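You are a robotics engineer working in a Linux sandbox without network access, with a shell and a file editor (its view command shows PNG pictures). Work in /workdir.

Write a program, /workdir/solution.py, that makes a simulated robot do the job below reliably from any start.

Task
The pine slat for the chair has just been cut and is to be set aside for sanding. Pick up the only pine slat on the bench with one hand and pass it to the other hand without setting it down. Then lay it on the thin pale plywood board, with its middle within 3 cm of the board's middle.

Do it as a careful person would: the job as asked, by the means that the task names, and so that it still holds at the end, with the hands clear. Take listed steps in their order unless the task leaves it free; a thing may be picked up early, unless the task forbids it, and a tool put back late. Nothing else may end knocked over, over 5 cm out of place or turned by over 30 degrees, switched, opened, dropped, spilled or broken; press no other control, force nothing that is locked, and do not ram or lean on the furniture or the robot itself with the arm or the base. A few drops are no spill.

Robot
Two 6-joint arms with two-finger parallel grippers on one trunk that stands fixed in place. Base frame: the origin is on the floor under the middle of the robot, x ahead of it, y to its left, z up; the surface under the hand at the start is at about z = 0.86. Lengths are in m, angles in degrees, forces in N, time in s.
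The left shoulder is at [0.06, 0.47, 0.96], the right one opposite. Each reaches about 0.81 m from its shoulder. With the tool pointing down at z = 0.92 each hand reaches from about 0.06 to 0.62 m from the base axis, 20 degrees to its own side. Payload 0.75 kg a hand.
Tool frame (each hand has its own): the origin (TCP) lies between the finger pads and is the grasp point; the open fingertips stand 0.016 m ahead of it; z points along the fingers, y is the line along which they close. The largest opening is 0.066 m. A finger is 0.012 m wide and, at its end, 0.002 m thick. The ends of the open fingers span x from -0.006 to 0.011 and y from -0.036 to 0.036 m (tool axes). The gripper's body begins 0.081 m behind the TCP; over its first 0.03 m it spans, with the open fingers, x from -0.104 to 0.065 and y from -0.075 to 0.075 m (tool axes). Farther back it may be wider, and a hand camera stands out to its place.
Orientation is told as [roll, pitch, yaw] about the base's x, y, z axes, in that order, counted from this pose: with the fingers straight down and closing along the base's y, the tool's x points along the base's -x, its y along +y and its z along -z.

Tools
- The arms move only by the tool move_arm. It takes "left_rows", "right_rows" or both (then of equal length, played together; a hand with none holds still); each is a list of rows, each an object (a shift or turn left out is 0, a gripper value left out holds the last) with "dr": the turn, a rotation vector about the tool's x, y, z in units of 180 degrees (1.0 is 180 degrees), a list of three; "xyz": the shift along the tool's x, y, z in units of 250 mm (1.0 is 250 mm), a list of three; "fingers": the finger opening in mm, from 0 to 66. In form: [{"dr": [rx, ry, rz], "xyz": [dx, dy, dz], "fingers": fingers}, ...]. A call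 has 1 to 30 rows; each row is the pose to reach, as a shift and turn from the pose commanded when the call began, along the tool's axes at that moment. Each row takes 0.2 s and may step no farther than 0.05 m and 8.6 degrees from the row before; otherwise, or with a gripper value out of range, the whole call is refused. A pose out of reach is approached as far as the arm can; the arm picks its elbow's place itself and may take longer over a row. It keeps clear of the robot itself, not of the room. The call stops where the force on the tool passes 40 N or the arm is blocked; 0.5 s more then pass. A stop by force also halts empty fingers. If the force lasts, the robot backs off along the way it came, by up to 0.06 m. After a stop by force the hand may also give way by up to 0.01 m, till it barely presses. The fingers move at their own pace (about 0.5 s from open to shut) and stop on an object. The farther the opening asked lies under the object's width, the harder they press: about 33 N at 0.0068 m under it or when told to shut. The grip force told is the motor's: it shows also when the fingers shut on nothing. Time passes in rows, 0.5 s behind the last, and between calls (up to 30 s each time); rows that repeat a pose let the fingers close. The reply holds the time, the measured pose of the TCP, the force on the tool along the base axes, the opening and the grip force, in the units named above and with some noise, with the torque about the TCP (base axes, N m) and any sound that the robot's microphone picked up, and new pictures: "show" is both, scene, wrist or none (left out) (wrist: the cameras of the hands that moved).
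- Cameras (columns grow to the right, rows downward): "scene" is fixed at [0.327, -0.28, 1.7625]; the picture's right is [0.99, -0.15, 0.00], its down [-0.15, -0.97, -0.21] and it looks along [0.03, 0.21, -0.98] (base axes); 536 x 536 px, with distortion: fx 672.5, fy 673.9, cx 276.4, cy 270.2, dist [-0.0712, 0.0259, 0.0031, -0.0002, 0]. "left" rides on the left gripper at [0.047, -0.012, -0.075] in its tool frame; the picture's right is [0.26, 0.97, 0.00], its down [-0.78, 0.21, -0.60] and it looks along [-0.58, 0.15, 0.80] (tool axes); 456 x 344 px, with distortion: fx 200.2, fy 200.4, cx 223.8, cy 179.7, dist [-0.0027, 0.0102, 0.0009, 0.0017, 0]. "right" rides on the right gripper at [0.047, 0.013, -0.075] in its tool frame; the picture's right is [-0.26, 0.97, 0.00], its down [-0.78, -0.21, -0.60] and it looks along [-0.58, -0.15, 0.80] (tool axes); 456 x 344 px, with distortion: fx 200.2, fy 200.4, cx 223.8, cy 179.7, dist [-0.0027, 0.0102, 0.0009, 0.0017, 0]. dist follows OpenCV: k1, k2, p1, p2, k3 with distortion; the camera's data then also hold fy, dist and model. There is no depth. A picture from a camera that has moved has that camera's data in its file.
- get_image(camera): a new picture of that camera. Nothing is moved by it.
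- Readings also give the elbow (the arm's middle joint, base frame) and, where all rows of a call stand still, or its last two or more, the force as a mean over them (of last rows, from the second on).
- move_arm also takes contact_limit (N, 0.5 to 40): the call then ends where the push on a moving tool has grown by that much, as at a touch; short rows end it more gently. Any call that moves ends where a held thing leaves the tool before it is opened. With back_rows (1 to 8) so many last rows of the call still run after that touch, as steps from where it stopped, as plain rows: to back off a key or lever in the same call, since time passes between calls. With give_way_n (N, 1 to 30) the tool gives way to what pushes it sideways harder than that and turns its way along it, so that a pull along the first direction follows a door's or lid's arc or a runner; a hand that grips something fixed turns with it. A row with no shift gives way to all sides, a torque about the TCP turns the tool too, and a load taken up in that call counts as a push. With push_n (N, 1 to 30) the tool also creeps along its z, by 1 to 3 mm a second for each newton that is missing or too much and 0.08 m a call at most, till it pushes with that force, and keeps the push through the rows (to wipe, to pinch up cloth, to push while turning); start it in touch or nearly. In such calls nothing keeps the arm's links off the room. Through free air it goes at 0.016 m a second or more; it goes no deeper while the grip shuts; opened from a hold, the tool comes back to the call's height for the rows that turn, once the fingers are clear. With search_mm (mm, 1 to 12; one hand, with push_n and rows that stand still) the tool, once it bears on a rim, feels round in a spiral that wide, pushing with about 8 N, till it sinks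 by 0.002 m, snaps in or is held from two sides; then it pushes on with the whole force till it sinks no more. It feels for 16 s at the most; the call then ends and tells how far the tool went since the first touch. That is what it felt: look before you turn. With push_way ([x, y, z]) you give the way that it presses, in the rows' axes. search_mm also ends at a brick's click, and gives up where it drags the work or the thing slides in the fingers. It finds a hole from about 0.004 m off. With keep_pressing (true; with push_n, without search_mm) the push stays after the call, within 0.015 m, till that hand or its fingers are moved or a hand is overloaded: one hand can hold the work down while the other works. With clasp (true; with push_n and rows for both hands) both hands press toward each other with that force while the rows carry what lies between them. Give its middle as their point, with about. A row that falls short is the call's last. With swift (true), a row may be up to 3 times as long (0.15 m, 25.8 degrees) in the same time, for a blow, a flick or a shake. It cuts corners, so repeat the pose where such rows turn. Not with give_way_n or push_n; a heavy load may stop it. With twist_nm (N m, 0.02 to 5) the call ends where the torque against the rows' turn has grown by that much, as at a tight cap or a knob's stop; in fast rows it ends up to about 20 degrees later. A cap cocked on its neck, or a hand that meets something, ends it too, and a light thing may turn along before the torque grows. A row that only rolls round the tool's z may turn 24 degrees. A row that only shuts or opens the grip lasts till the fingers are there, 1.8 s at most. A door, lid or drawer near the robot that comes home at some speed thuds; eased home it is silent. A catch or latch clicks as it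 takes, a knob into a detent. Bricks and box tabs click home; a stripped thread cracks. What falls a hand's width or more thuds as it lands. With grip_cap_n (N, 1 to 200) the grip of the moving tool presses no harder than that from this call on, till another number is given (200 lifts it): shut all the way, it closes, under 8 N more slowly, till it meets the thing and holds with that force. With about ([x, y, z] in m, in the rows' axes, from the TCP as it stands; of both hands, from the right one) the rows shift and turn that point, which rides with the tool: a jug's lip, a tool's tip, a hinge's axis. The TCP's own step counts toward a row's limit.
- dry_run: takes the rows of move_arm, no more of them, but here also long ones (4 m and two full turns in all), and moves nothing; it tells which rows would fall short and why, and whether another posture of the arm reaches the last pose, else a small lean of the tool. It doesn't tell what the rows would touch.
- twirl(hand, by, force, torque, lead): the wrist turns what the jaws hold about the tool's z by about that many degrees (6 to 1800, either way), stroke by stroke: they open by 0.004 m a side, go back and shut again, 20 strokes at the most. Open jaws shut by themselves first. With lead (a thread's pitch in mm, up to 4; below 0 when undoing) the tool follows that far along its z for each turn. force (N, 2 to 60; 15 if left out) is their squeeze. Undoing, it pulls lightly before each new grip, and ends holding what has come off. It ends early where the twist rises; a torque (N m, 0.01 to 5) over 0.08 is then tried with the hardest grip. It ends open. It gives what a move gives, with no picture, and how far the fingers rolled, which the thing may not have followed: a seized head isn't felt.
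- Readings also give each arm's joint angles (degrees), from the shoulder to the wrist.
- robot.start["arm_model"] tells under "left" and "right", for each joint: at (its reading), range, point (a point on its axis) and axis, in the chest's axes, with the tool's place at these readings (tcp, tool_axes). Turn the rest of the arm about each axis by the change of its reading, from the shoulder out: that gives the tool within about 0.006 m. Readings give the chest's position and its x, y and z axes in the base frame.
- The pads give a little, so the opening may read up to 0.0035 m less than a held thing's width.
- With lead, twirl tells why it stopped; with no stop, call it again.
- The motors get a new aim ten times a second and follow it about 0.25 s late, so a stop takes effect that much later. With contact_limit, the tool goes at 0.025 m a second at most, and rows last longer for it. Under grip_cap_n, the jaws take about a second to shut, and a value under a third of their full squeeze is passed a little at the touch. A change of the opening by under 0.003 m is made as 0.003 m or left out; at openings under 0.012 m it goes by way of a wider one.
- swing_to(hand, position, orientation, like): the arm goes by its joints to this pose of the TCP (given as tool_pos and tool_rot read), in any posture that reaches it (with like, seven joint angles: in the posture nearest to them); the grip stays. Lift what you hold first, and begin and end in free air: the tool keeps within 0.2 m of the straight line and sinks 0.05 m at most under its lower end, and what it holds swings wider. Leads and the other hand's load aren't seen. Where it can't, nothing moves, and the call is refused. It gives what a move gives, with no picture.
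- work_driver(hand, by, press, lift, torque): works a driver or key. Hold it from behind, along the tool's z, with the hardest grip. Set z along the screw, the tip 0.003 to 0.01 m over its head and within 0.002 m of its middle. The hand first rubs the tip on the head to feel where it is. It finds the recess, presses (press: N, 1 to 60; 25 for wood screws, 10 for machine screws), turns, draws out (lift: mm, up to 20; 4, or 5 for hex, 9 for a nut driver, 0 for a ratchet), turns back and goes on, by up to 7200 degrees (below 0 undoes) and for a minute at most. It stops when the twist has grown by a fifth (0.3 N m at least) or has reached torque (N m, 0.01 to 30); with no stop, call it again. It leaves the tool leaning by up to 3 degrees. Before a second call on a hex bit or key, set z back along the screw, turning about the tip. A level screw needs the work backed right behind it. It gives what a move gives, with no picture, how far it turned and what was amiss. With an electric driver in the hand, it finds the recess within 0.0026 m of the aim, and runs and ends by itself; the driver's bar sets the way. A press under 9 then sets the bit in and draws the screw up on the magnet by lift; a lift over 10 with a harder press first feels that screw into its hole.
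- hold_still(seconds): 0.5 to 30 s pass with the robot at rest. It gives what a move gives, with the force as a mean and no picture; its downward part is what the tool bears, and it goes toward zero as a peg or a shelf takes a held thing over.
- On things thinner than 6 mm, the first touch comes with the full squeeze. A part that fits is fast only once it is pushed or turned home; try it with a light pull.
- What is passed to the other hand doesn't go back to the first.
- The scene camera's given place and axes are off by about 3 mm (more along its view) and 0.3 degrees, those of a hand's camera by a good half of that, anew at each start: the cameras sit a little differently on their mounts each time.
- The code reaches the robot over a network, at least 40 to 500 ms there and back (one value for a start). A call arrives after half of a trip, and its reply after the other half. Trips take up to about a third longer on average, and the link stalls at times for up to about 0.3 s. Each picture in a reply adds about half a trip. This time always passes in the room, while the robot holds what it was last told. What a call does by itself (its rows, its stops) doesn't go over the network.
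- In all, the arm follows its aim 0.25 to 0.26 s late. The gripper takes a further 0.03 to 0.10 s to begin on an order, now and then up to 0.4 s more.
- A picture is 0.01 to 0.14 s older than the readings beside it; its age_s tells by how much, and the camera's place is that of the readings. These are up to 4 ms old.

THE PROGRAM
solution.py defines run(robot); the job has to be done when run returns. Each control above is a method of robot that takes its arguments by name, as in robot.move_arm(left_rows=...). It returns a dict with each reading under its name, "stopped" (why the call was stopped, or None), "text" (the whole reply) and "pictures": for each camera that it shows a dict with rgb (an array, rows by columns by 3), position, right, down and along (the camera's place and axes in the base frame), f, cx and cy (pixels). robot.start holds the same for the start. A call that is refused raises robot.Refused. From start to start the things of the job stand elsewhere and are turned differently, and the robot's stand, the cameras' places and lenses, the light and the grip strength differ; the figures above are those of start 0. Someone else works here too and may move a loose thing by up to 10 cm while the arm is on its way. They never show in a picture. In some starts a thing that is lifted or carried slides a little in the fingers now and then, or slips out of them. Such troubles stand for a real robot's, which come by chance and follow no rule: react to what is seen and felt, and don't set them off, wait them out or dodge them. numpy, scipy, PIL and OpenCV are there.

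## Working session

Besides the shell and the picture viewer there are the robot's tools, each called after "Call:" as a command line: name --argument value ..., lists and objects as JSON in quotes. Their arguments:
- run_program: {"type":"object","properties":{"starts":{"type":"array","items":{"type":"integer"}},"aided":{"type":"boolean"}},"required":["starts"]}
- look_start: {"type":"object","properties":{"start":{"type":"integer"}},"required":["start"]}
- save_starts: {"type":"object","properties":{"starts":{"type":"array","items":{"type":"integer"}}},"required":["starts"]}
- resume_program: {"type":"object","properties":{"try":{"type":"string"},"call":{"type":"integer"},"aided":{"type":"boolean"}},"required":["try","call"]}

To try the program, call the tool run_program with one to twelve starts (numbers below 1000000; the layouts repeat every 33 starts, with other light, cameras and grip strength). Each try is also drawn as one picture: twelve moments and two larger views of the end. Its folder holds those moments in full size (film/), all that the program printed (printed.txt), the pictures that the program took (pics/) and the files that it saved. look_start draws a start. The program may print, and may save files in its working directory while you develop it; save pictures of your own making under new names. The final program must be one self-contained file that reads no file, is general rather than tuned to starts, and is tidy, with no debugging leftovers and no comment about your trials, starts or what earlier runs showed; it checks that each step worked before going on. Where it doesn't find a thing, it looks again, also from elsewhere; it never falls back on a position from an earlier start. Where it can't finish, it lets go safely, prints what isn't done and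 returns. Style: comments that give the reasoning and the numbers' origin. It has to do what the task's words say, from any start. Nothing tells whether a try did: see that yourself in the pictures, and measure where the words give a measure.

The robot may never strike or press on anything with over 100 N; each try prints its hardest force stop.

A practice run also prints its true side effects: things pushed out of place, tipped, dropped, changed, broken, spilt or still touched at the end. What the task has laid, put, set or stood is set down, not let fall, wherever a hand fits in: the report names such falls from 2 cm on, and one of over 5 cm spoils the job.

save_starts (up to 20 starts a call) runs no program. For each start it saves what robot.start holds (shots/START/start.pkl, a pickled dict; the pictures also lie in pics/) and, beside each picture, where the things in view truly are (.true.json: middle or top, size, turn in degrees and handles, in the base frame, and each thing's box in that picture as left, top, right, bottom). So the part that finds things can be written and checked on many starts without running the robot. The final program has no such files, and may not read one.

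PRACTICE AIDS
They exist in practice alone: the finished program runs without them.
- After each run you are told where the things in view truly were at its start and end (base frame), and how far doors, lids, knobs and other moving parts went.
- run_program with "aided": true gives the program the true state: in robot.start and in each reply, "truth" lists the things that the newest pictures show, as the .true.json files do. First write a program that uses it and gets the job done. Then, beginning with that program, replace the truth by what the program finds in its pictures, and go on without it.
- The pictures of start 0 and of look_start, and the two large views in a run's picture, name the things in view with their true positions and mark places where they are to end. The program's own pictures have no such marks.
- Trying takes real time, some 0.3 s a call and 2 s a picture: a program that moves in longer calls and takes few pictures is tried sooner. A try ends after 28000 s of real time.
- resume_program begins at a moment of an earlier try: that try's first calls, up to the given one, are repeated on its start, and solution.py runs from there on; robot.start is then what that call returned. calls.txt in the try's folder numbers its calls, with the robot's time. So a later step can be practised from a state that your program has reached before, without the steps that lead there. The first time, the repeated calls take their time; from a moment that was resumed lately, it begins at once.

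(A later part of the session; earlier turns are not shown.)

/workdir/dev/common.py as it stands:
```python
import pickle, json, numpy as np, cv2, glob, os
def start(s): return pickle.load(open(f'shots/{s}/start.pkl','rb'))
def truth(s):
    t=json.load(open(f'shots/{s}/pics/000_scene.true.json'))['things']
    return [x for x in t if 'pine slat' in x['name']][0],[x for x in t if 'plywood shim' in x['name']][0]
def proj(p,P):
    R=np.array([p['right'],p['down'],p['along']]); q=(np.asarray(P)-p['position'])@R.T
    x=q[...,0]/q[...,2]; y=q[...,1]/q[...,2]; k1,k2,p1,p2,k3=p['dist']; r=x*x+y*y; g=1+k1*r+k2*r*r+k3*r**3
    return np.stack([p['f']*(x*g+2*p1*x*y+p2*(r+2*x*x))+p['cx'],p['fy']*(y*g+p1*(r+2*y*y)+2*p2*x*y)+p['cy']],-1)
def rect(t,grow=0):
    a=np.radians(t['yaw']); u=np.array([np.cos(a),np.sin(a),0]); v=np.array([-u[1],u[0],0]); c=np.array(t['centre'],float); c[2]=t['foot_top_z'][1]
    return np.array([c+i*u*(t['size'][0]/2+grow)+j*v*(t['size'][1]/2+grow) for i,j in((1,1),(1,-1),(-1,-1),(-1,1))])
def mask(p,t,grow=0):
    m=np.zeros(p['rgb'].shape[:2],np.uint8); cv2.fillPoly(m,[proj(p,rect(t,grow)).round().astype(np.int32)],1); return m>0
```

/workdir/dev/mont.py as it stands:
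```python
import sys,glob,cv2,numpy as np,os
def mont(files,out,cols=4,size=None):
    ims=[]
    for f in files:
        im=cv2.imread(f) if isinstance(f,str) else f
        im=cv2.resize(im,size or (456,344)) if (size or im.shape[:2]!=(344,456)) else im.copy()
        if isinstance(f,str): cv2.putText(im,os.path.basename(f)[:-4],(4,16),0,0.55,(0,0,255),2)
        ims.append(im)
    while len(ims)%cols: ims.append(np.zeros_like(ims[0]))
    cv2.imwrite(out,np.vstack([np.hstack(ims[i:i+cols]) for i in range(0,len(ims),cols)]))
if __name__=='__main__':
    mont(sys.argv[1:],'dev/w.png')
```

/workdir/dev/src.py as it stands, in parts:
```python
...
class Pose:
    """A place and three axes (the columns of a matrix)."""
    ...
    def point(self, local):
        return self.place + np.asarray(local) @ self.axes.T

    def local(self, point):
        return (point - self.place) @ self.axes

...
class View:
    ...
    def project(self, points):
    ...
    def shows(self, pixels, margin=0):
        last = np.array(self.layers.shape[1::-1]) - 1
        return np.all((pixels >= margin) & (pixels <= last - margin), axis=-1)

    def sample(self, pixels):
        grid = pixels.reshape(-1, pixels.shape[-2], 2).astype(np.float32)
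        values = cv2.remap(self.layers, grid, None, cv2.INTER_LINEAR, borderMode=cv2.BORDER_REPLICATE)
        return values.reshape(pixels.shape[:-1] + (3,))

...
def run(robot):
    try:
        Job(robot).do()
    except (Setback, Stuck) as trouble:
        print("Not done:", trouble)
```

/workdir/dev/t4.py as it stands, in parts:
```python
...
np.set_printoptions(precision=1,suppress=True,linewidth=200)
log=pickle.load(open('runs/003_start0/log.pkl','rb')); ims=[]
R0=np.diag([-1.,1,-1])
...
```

```bash
cd /workdir; sed -n 8,44p runs/005_start16/printed.txt | cut -c1-190; cat > dev/ov.py <<'E'
import sys,pickle,glob; sys.path.insert(0,'dev')
import cv2,numpy as np
from src import *
from mont import mont
def draw(v,pose,size,im,col,k=1):
    for z in (1,):
        c=np.array([[1,1,z],[1,-1,z],[-1,-1,z],[-1,1,z],[1,1,z]])*size/2
        P=np.vstack([np.linspace(c[i],c[i+1],60 if i%2 else 10) for i in range(4)])
        W=pose.point(P); px=v.project(W[v.camera.local(W)[:,2]>0.01])
        for p in px[v.shows(px)]: cv2.circle(im,tuple(((p+.5)*k-.5).round().astype(int)),0 if k==1 else 1,col,-1)
def picture(run,e):
    pic=dict(e[4]); f=glob.glob(f'{run}/pics/{e[1]:03d}_{e[2]}.png')[0]; pic['rgb']=cv2.imread(f)[...,::-1].copy(); return pic
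def overlay(run,ns=None,raw=False):
    log=pickle.load(open(run+'/log.pkl','rb')); out={}
    for e in log:
        if e[0]!='fit' or (ns and e[1] not in ns): continue
        pic=picture(run,e); v=View(pic); k=2 if e[2]=='scene' else 1
        if e[1] not in out: out[e[1]]=[cv2.resize(pic['rgb'][...,::-1],None,fx=k,fy=k,interpolation=cv2.INTER_CUBIC),e[2],v.project(e[10][0])]
        if not raw: draw(v,Pose(*e[10]),e[6],out[e[1]][0],(0,0,255) if e[6][1]<0.1 else (255,0,0),k)
    ims=[]
    for n,(im,cam,c) in out.items():
        if cam=='scene':
            x=int(np.clip(2*c[0]-300,0,1072-600)); y=int(np.clip(2*c[1]-226,0,1072-452)); im=cv2.resize(im[y:y+452,x:x+600],(456,344),interpolation=cv2.INTER_AREA)
        im=im.copy(); cv2.putText(im,f"{run.split('_')[-1]} {n} {cam}",(4,338),0,0.55,(0,255,0),2); ims.append(im)
    return ims
if __name__=='__main__':
    raw='raw' in sys.argv; ims=[]
    for a in sys.argv[1:]:
        if a=='raw': continue
        r,_,ns=a.partition(':'); run=sorted(glob.glob(f'runs/{r}*'))[-1]
        ims+=overlay(run,[int(n) for n in ns.split(',')] if ns else None,raw)
    mont(ims,'dev/w.png',cols=min(4,len(ims)))
E
python3 dev/ov.py 005
```

```text
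  4 t9 take<pick Rx13 [ 325.3  -51.3 1062.4] [ -0.2 -30.6 -21.1] F[ -7.3 -21.8  -8.2] w66.0 g0 S[0.468, -0.104, 0.87] y-22.0 t0
  5 t10 take<pick Rx4 [330.7 -45.6 957.6] [  0.7 -30.2 -21.9] F[0.3 3.6 5.1] w66.0 g0 S[0.468, -0.104, 0.87] y-22.0 t0
  6    fit right S take<pick sides[80.2 78.8] ends[69.4 75.9] d[ -2.5 -10.2  -3.1] ypr[-2.3  0.6  0.7] tcp[-154.    10.1   88.3] [  2.4 -30.8  -0.2]
  7 t14 take<pick Rx6 [400.6 -86.5 914.7] [  1.4 -29.2 -25. ] F[1.  2.3 5.8] w66.0 g0 S[0.468, -0.104, 0.87] y-22.0 t0
  8    fit right S take<pick sides[77.3 80.3] ends[0. 0.] d[-0.   2.9  0.2] ypr[-0.3  0.5 -0.2] tcp[-73.5  -2.6  47. ] [ -0.6 -30.3   0.8]
  9 t16 take<pick Rx3 [410.  -88.7 878.9] [ -0.4 -28.9 -23.7] F[-4.5 -3.1  7.7] w66.0 g0 S[0.468, -0.104, 0.87] y-22.0 t0
 10    fit right S take<pick sides[74.7 78.6] ends[0. 0.] d[-0.   0.5 -0.3] ypr[-0.3  0.9  2.2] tcp[-63.5  -1.1  12.1] [  2.3 -30.8  -3.6]
 11 t19 fingers<take Rx4 [410.7 -88.4 878.9] [ -0.3 -29.  -23.6] F[-3.5  0.8  9.4] w37.2 g33 S[0.468, -0.106, 0.87] y-21.0 t0
 12 t22 pick<<module> Rx8 [411.  -92.4 939.8] [ -3.4 -28.3 -22.2] F[ 0.4  0.1 -9.6] w37.2 g33 S[0.468, -0.11, 0.931] y-22.0 t3
 13 t23 pick<<module> Rx3 [411.  -88.5 970.8] [  0.1 -28.9 -24.1] F[ 5.6 10.6 -3.9] w37.2 g33 S[0.468, -0.106, 0.963] y-22.0 t0
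 14    fit right S regard_grip<pick sides[65.  66.6] ends[0. 0.] d[ 0.  -1.4 -0.5] ypr[0.1 0.6 1.6] tcp[-63.3   1.8  12.3] [  0.8 -30.6  -1.8]
 15 t31 carry<hand_over Rx30 [ 416.9 -143.1  990.8] [ -3.5 -32.   91.9] F[-14.3  -7.5  -3.9] w37.2 g33 S[0.416, -0.077, 0.983] y91.0 t5
 16 t32 carry<hand_over Rx1 [ 419.2 -142.4  976. ] [ -2.2 -31.2  91.3] F[-4.  -2.6  1.4] w37.2 g33 S[0.418, -0.076, 0.967] y91.0 t4
 17    fit right S regard_grip<hand_over sides[41.1 73.8] ends[0. 0.] d[0.  0.2 0.5] ypr[-0.2 -0.7  0.3] tcp[-63.3   1.1  11.1] [  1.  -29.9  -2.1]
 18 t38 take<hand_over Lx19 [ 420.2   76.9 1062.8] [  0.7 -28.4 -90. ] F[-15.7  13.6 -10.1] w66.0 g0 S[0.418, -0.077, 0.965] y91.0 t4
 19 t38 take<hand_over Lx1 [ 421.    73.7 1056.9] [  0.7 -28.8 -90.3] F[ 2.5 -1.9  6.8] w66.0 g0 S[0.418, -0.077, 0.965] y91.0 t4
 20    fit left S take<hand_over sides[79.1 82.6] ends[22.3 46.9] d[-1.  -7.6  6.7] ypr[ 0.6 -0.7  0.1] tcp[-152.5    9.2   81.6] [ -1.  -29.4   0.6]
 21 t42 take<hand_over Lx6 [ 410.3   -6.1 1014.1] [ -0.8 -29.1 -89.3] F[-9.3 11.5 -1.8] w66.0 g0 S[0.419, -0.077, 0.964] y91.0 t4
 22 t43 take<hand_over Lx1 [ 413.2   -7.1 1019.6] [  0.  -29.5 -89. ] F[-16.2  18.7  -9.1] w66.0 g0 S[0.419, -0.077, 0.964] y91.0 t4
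 23    fit left S take<hand_over sides[76.7 72.1] ends[0. 0.] d[ 0.   2.2 -4.7] ypr[ 0.  -1.8 -0.4] tcp[-69.8  -2.1  51.4] [ -0.  -28.4   0.4]
 24 t45 take<hand_over Lx3 [417.2 -16.  986.8] [  0.2 -31.3 -89.1] F[ 3.9 -3.8  7. ] w66.0 g0 S[0.419, -0.077, 0.964] y91.0 t4
 25 t46 take<hand_over Lx1 [415.3 -16.2 977.4] [ -0.2 -31.3 -89.3] F[ 6.5 -6.3  6.4] w66.0 g0 S[0.419, -0.077, 0.964] y91.0 t4
 26    fit left S take<hand_over sides[61.2 70.8] ends[0. 0.] d[0.  3.4 0.1] ypr[ 0.4 -0.9 -0.4] tcp[-62.1  -3.9   6.4] [ -0.8 -29.1   0.4]
 27 t48 take<hand_over Lx1 [415.5 -16.1 978.4] [ -0.9 -31.7 -88.7] F[-16.7  16.8  -5.3] w66.0 g0 S[0.419, -0.077, 0.964] y91.0 t4
 28    fit left S take<hand_over sides[59.9 72.8] ends[0. 0.] d[ 0.  -0.1  0.2] ypr[-0.  -0.3 -0.4] tcp[-61.9  -2.6   9.3] [ -0.4 -29.4   0.3]
 29 t52 fingers<take Lx4 [417.9 -14.9 979.3] [ -0.9 -31.8 -88.7] F[-16.4  16.8   0. ] w37.5 g33 S[0.417, -0.076, 0.963] y92.0 t4
 30 t55 fingers<let_go Rx4 [ 419.  -141.9  973. ] [ -1.9 -31.   91.3] F[-1.4 -1.  -1.5] w66.0 g0 S[0.417, -0.076, 0.962] y92.0 t4
 31 t57 let_go<hand_over Rx7 [ 419.9 -161.3 1030.2] [  0.  -30.2  90.1] F[ 0.1  1.3 -9.3] w66.0 g0 S[0.417, -0.076, 0.962] y92.0 t4
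 32 t58 park<hand_over Rx2 [ 420.5 -161.3 1059.7] [ -0.1 -30.2  90.1] F[ 0.1  0.3 -8.7] w66.0 g0 S[0.417, -0.076, 0.962] y92.0 t4
 33 t62 park<hand_over Rx19 [ 289.2 -400.9 1108.6] [ 1.1 -1.2  0.4] F[12.6  4.2  6.5] w66.0 g0 S[0.417, -0.076, 0.962] y92.0 t4
 34    fit left S regard_grip<hand_over sides[63.8 52.9] ends[0. 0.] d[-0.  -1.3  0.8] ypr[0.9 0.  0.4] tcp[-62.7   1.3  10.6] [ -0.7 -30.   -0.5]
 35 scene  S[0.417, -0.077, 0.962] y92.0 t4
 35    fit scene B find<lay_down sides[73.7 38.3] ends[76.7  6.2] d[ -6.4 -17.9   0. ] ypr[9.2 0.  0. ] at[458.7  61.4 864.5] 0.2
 36 t71 carry<lay_down Lx27 [395.1  61.8 969.6] [ -0.8 -30.1   1. ] F[-8.6 17.6 -0.1] w37.5 g33 S[0.453, 0.055, 0.968] y-179.0 t4
 37 t73 carry<lay_down Lx3 [396.4  57.7 931.4] [ -1.1 -30.1   1. ] F[ 1.6 -4.   5.1] w37.5 g33 S[0.454, 0.049, 0.93] y-180.0 t4
 38 t74 carry<lay_down Lx1 [395.5  59.5 925.2] [ -0.5 -29.9   0.4] F[ 2.1 -3.7  6. ] w37.5 g33 S[0.453, 0.05, 0.923] y180.0 t4
 39    fit left S regard_grip<lay_down sides[58.1 50.5] ends[0. 0.] d[0.  3.  2.9] ypr[-0.4  3.2 -1.2] tcp[-63.   -2.    6.9] [ -1.2 -33.1   1. ]Traceback (most recent call last):
  File "/workdir/dev/ov.py", line 31, in <module>
    ims+=overlay(run,[int(n) for n in ns.split(',')] if ns else None,raw)
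         ~~~~~~~^^^^^^^^^^^^^^^^^^^^^^^^^^^^^^^^^^^^^^^^^^^^^^^^^^^^^^^^^
  File "/workdir/dev/ov.py", line 17, in overlay
    pic=picture(run,e); v=View(pic); k=2 if e[2]=='scene' else 1
  File "/workdir/dev/ov.py", line 12, in picture
    pic=dict(e[4]); f=glob.glob(f'{run}/pics/{e[1]:03d}_{e[2]}.png')[0]; pic['rgb']=cv2.imread(f)[...,::-1].copy(); return pic
                      ~~~~~~~~~~~~~~~~~~~~~~~~~~~~~~~~~~~~~~~~~~~~~~^^^
IndexError: list index out of range
```

View /workdir/dev/w.png

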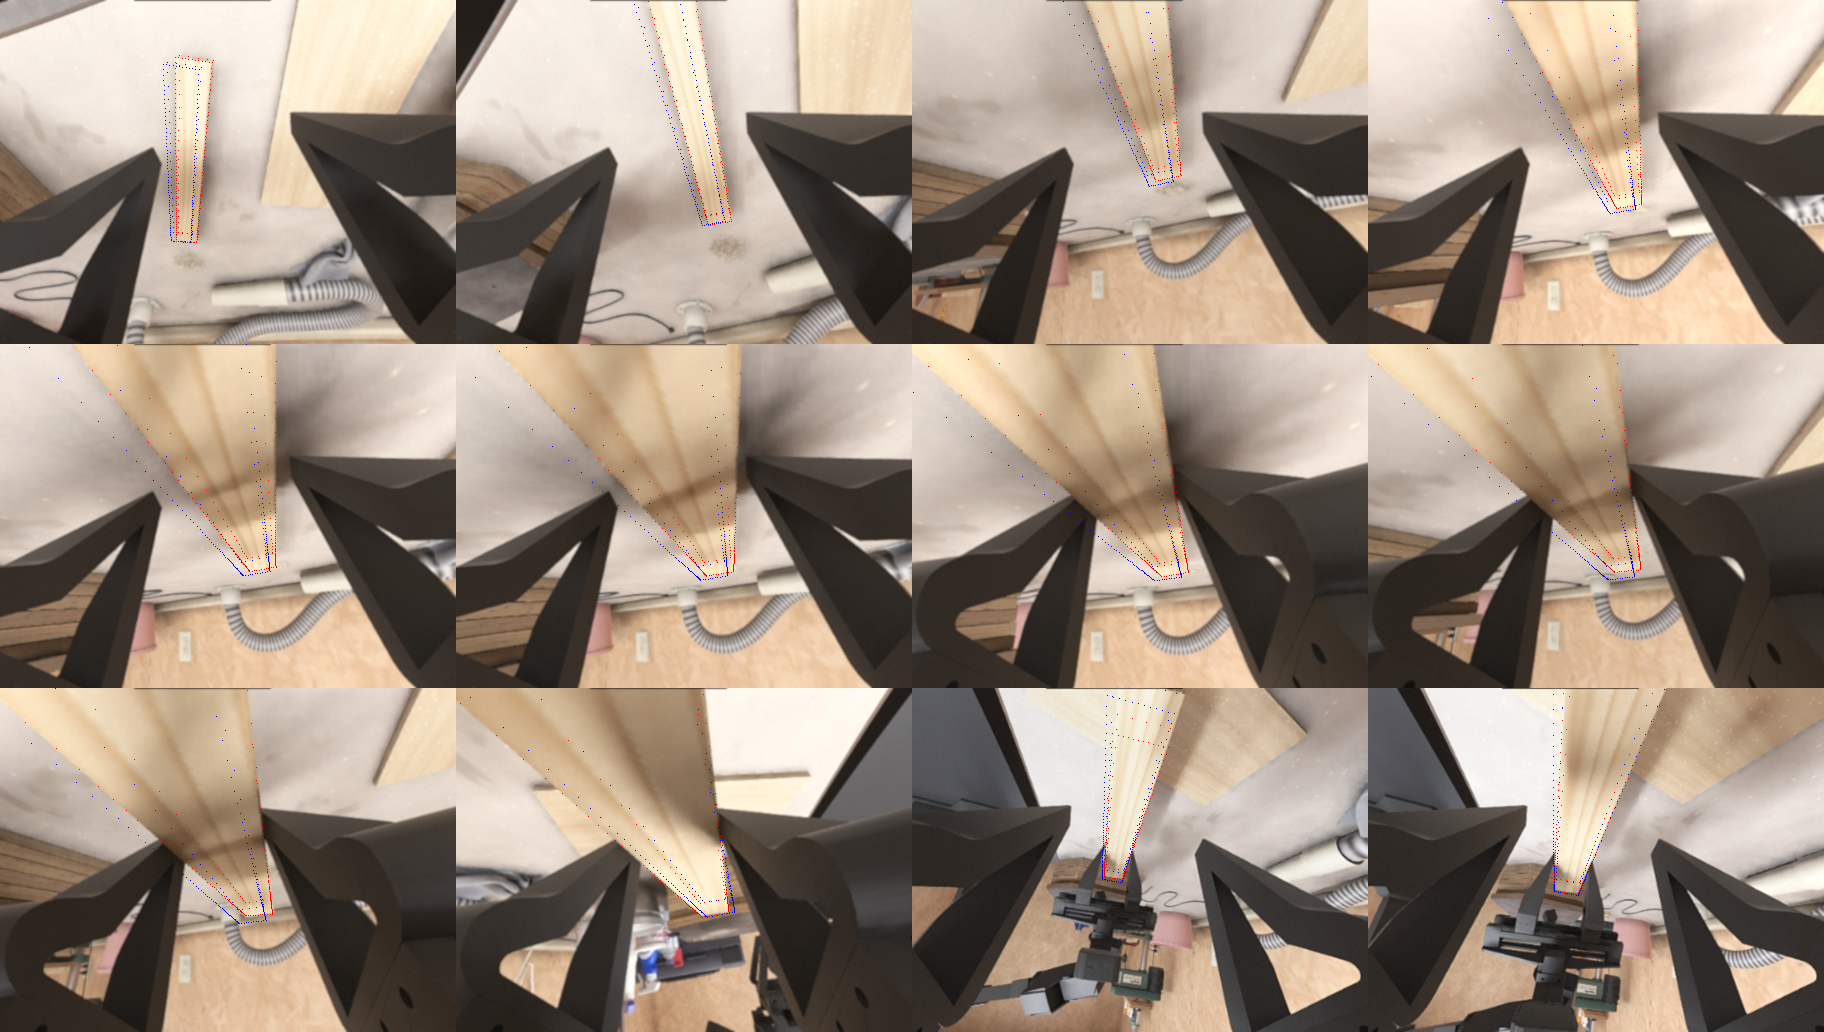

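```bash
cd /workdir; ls runs/005_start16/pics/*.png | xargs -n1 basename | tr '\n' ' '; sed -n 1,6p runs/005_start16/calls.txt | cut -c1-150;  sed -n 28,33p runs/005_start16/calls.txt | cut -c1-150
```

```text
000_left.png 000_right.png 000_scene.png 003_scene.png 007_right.png 009_right.png 012_right.png 017_right.png 021_right.png 025_left.png 029_left.png 032_left.png 035_left.png 043_left.png 044_scene.png 049_left.png 050_scene.png 056_left.png 057_scene.png 062_left.png 066_scene.png 1 1.1 s move_arm
2 4.0 s move_arm
3 5.0 s move_arm
4 9.0 s move_arm
5 10.5 s move_arm
6 11.5 s move_arm
28 49.5 s move_arm
29 51.6 s move_arm
30 54.6 s move_arm
31 56.8 s move_arm
32 57.9 s move_arm
33 62.5 s move_arm
```

```bash
cd /workdir; python3 - <<'E'
s=open('dev/ov.py').read()
s=s.replace("""    pic=dict(e[4]); f=glob.glob(f'{run}/pics/{e[1]:03d}_{e[2]}.png')[0];""","""    if run not in _F:
        ns=[c[1] for c in pickle.load(open(run+'/log.pkl','rb')) if c[0]=='call' and c[4].get('show','none')!='none']
        _F[run]=dict(zip(ns,[f for f in sorted(glob.glob(run+'/pics/*.png')) if '/000_' not in f]))
    pic=dict(e[4]); f=_F[run][e[1]];""").replace("def picture","_F={}\ndef picture")
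open('dev/ov.py','w').write(s)
E
python3 dev/ov.py 005:20,26,35,39,40,45,46,53
```

```text
(no output)
```

View /workdir/dev/w.png

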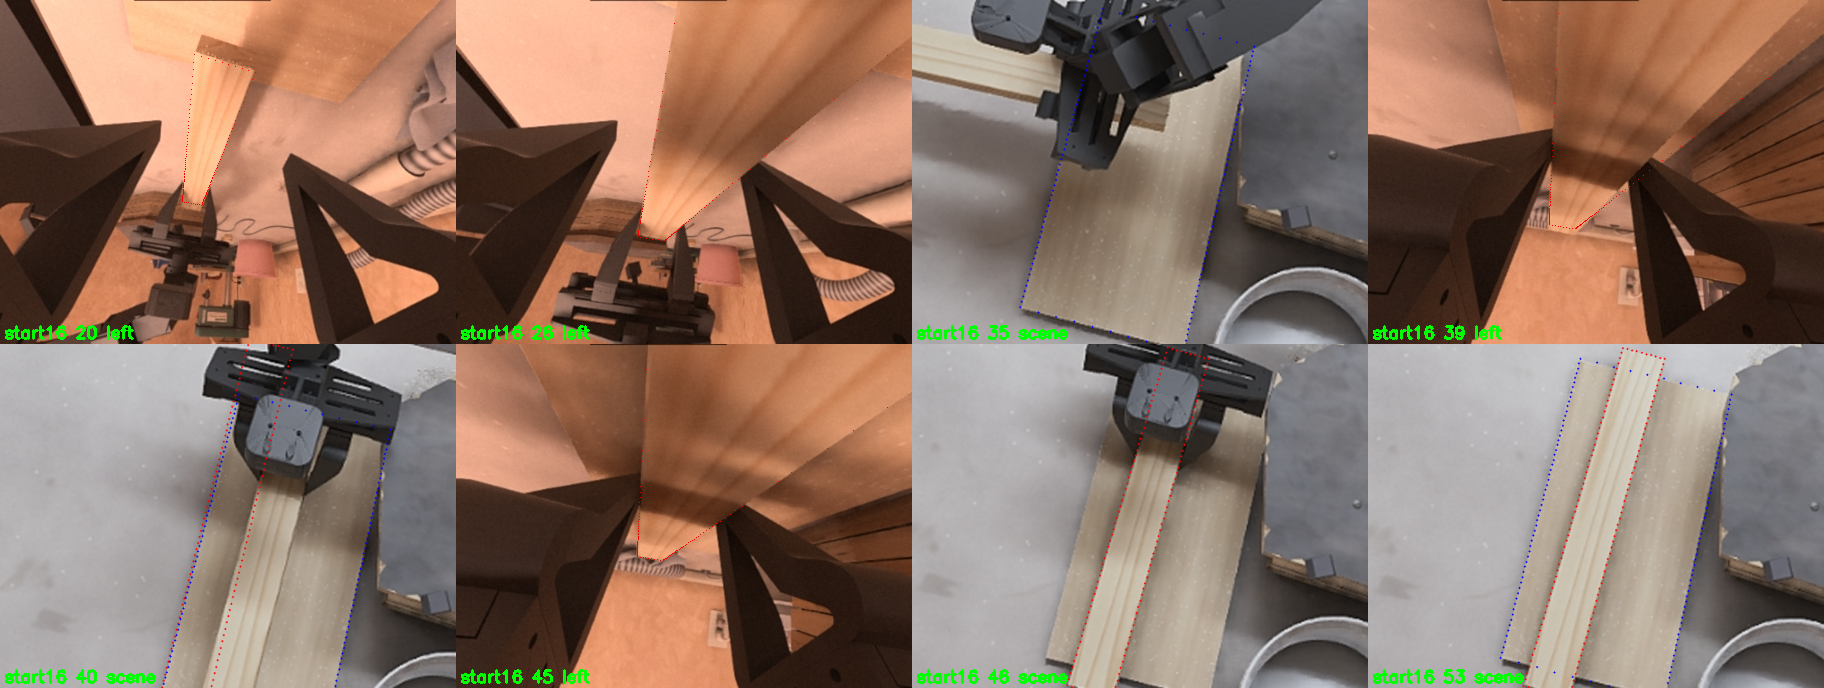

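```bash
cd /workdir; cat > dev/t5.py <<'E'
import sys; sys.path.insert(0,'dev')
from common import *
from src import *
from mont import mont
np.set_printoptions(precision=2,suppress=True,linewidth=200)
ims=[]
for s in range(40):
    p=start(s)['pictures']['scene']; v=View(p)
    t=json.load(open(f'shots/{s}/pics/000_scene.true.json'))['things']
    pad=[x for x in t if 'clamp pad' in x['name']]
    if not pad: continue
    off=np.array(pad[0]['centre'][:2])-[0.475,0.137]
    g=lambda x0,x1,y0,y1,z:v.sample(v.project(np.array([[[x+off[0],y+off[1],z] for x in np.linspace(x0,x1,12)] for y in np.linspace(y0,y1,12)]))).reshape(-1,3)
    top=g(.38,.45,.105,.14,.97); bench=g(.28,.6,-.4,-.05,.86); near=g(.33,.48,.03,.075,.86)
    print(s,'top L',np.percentile(top[:,1],[50,95]),'Y %.2f'%np.median(top[:,0]),'bench',np.percentile(bench[:,1],[25,50]),'beside',np.percentile(near[:,1],[10,50]),end=' |' if s%2==0 else '\n')
E
python3 dev/t5.py
```

```text
0 top L [-1.13 -0.89] Y -0.01 bench [-0.23 -0.07] beside [-0.42 -0.22] |1 top L [-0.57 -0.5 ] Y -0.02 bench [-0.11 -0.03] beside [-0.59 -0.24]
2 top L [-0.51 -0.44] Y -0.03 bench [-0.    0.03] beside [-0.4  -0.05] |3 top L [-0.71 -0.66] Y -0.02 bench [-0.04  0.  ] beside [-0.54 -0.25]
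4 top L [-0.61 -0.56] Y -0.03 bench [-0.16 -0.02] beside [-0.42 -0.19] |5 top L [-0.51 -0.43] Y -0.03 bench [-0.02  0.  ] beside [-0.29 -0.1 ]
6 top L [-0.45 -0.42] Y -0.01 bench [0.05 0.08] beside [-0.21 -0.1 ] |7 top L [-0.55 -0.32] Y -0.02 bench [-0.2  -0.06] beside [-0.41 -0.01]
8 top L [-0.85 -0.63] Y -0.00 bench [0.05 0.09] beside [-0.09  0.03] |9 top L [-0.44 -0.36] Y -0.01 bench [0.02 0.07] beside [-0.3 -0.1]
10 top L [-0.98 -0.63] Y -0.02 bench [-0.13 -0.01] beside [-0.37 -0.13] |11 top L [-0.75 -0.66] Y -0.01 bench [0.03 0.06] beside [-0.44 -0.2 ]
12 top L [-0.41 -0.33] Y -0.01 bench [0.06 0.07] beside [-0.23 -0.07] |13 top L [-0.53 -0.45] Y -0.01 bench [0.07 0.1 ] beside [-0.03  0.03]
14 top L [-0.42 -0.32] Y -0.01 bench [0.09 0.12] beside [-0.12 -0.03] |15 top L [-0.77 -0.72] Y -0.01 bench [-0.44 -0.08] beside [-0.56 -0.2 ]
16 top L [-0.81 -0.49] Y -0.02 bench [-0.22 -0.07] beside [-0.23 -0.04] |17 top L [-0.52 -0.45] Y -0.01 bench [0.07 0.1 ] beside [-0.21 -0.08]
18 top L [-0.6  -0.54] Y -0.01 bench [0.07 0.1 ] beside [-0.09 -0.01] |19 top L [-0.34 -0.31] Y -0.01 bench [0.04 0.09] beside [-0.18 -0.08]
20 top L [-0.61 -0.57] Y -0.02 bench [-0.    0.04] beside [-0.29 -0.17] |21 top L [-0.79 -0.44] Y -0.00 bench [0.08 0.1 ] beside [-0.14  0.04]
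22 top L [-1.03 -0.68] Y -0.01 bench [-0.54 -0.06] beside [-0.79 -0.36] |23 top L [-0.57 -0.47] Y -0.00 bench [0.06 0.08] beside [-0.26 -0.03]
24 top L [-0.75 -0.67] Y -0.02 bench [-0.05 -0.  ] beside [-0.5 -0.3] |25 top L [-0.47 -0.38] Y -0.02 bench [-0.09 -0.  ] beside [-0.27 -0.14]
26 top L [-0.45 -0.38] Y -0.01 bench [0.08 0.1 ] beside [-0.25 -0.06] |27 top L [-0.53 -0.42] Y -0.02 bench [-0.14 -0.03] beside [-0.5  -0.24]
28 top L [-0.57 -0.49] Y -0.00 bench [0.06 0.08] beside [-0.24 -0.03] |29 top L [-0.47 -0.43] Y -0.02 bench [-0.11 -0.03] beside [-0.41 -0.3 ]
30 top L [-0.52 -0.43] Y -0.01 bench [0.09 0.12] beside [-0.2   0.01] |31 top L [-0.89 -0.66] Y -0.02 bench [-0.04 -0.  ] beside [-0.54 -0.16]
32 top L [-0.48 -0.42] Y -0.03 bench [-0.02  0.01] beside [-0.37 -0.19] |33 top L [-1.01 -0.73] Y -0.01 bench [-0.12 -0.  ] beside [-0.52 -0.25]
34 top L [-0.48 -0.42] Y -0.01 bench [0.06 0.1 ] beside [-0.32 -0.1 ] |35 top L [-0.56 -0.45] Y -0.02 bench [0.01 0.03] beside [-0.31 -0.19]
36 top L [-0.54 -0.51] Y -0.00 bench [0.05 0.08] beside [-0.42 -0.15] |37 top L [-0.53 -0.48] Y -0.02 bench [0.06 0.08] beside [-0.23 -0.05]
38 top L [-0.71 -0.59] Y -0.02 bench [-0.02  0.02] beside [-0.28 -0.1 ] |39 top L [-0.61 -0.52] Y -0.01 bench [0.07 0.1 ] beside [-0.29 -0.1 ]
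```

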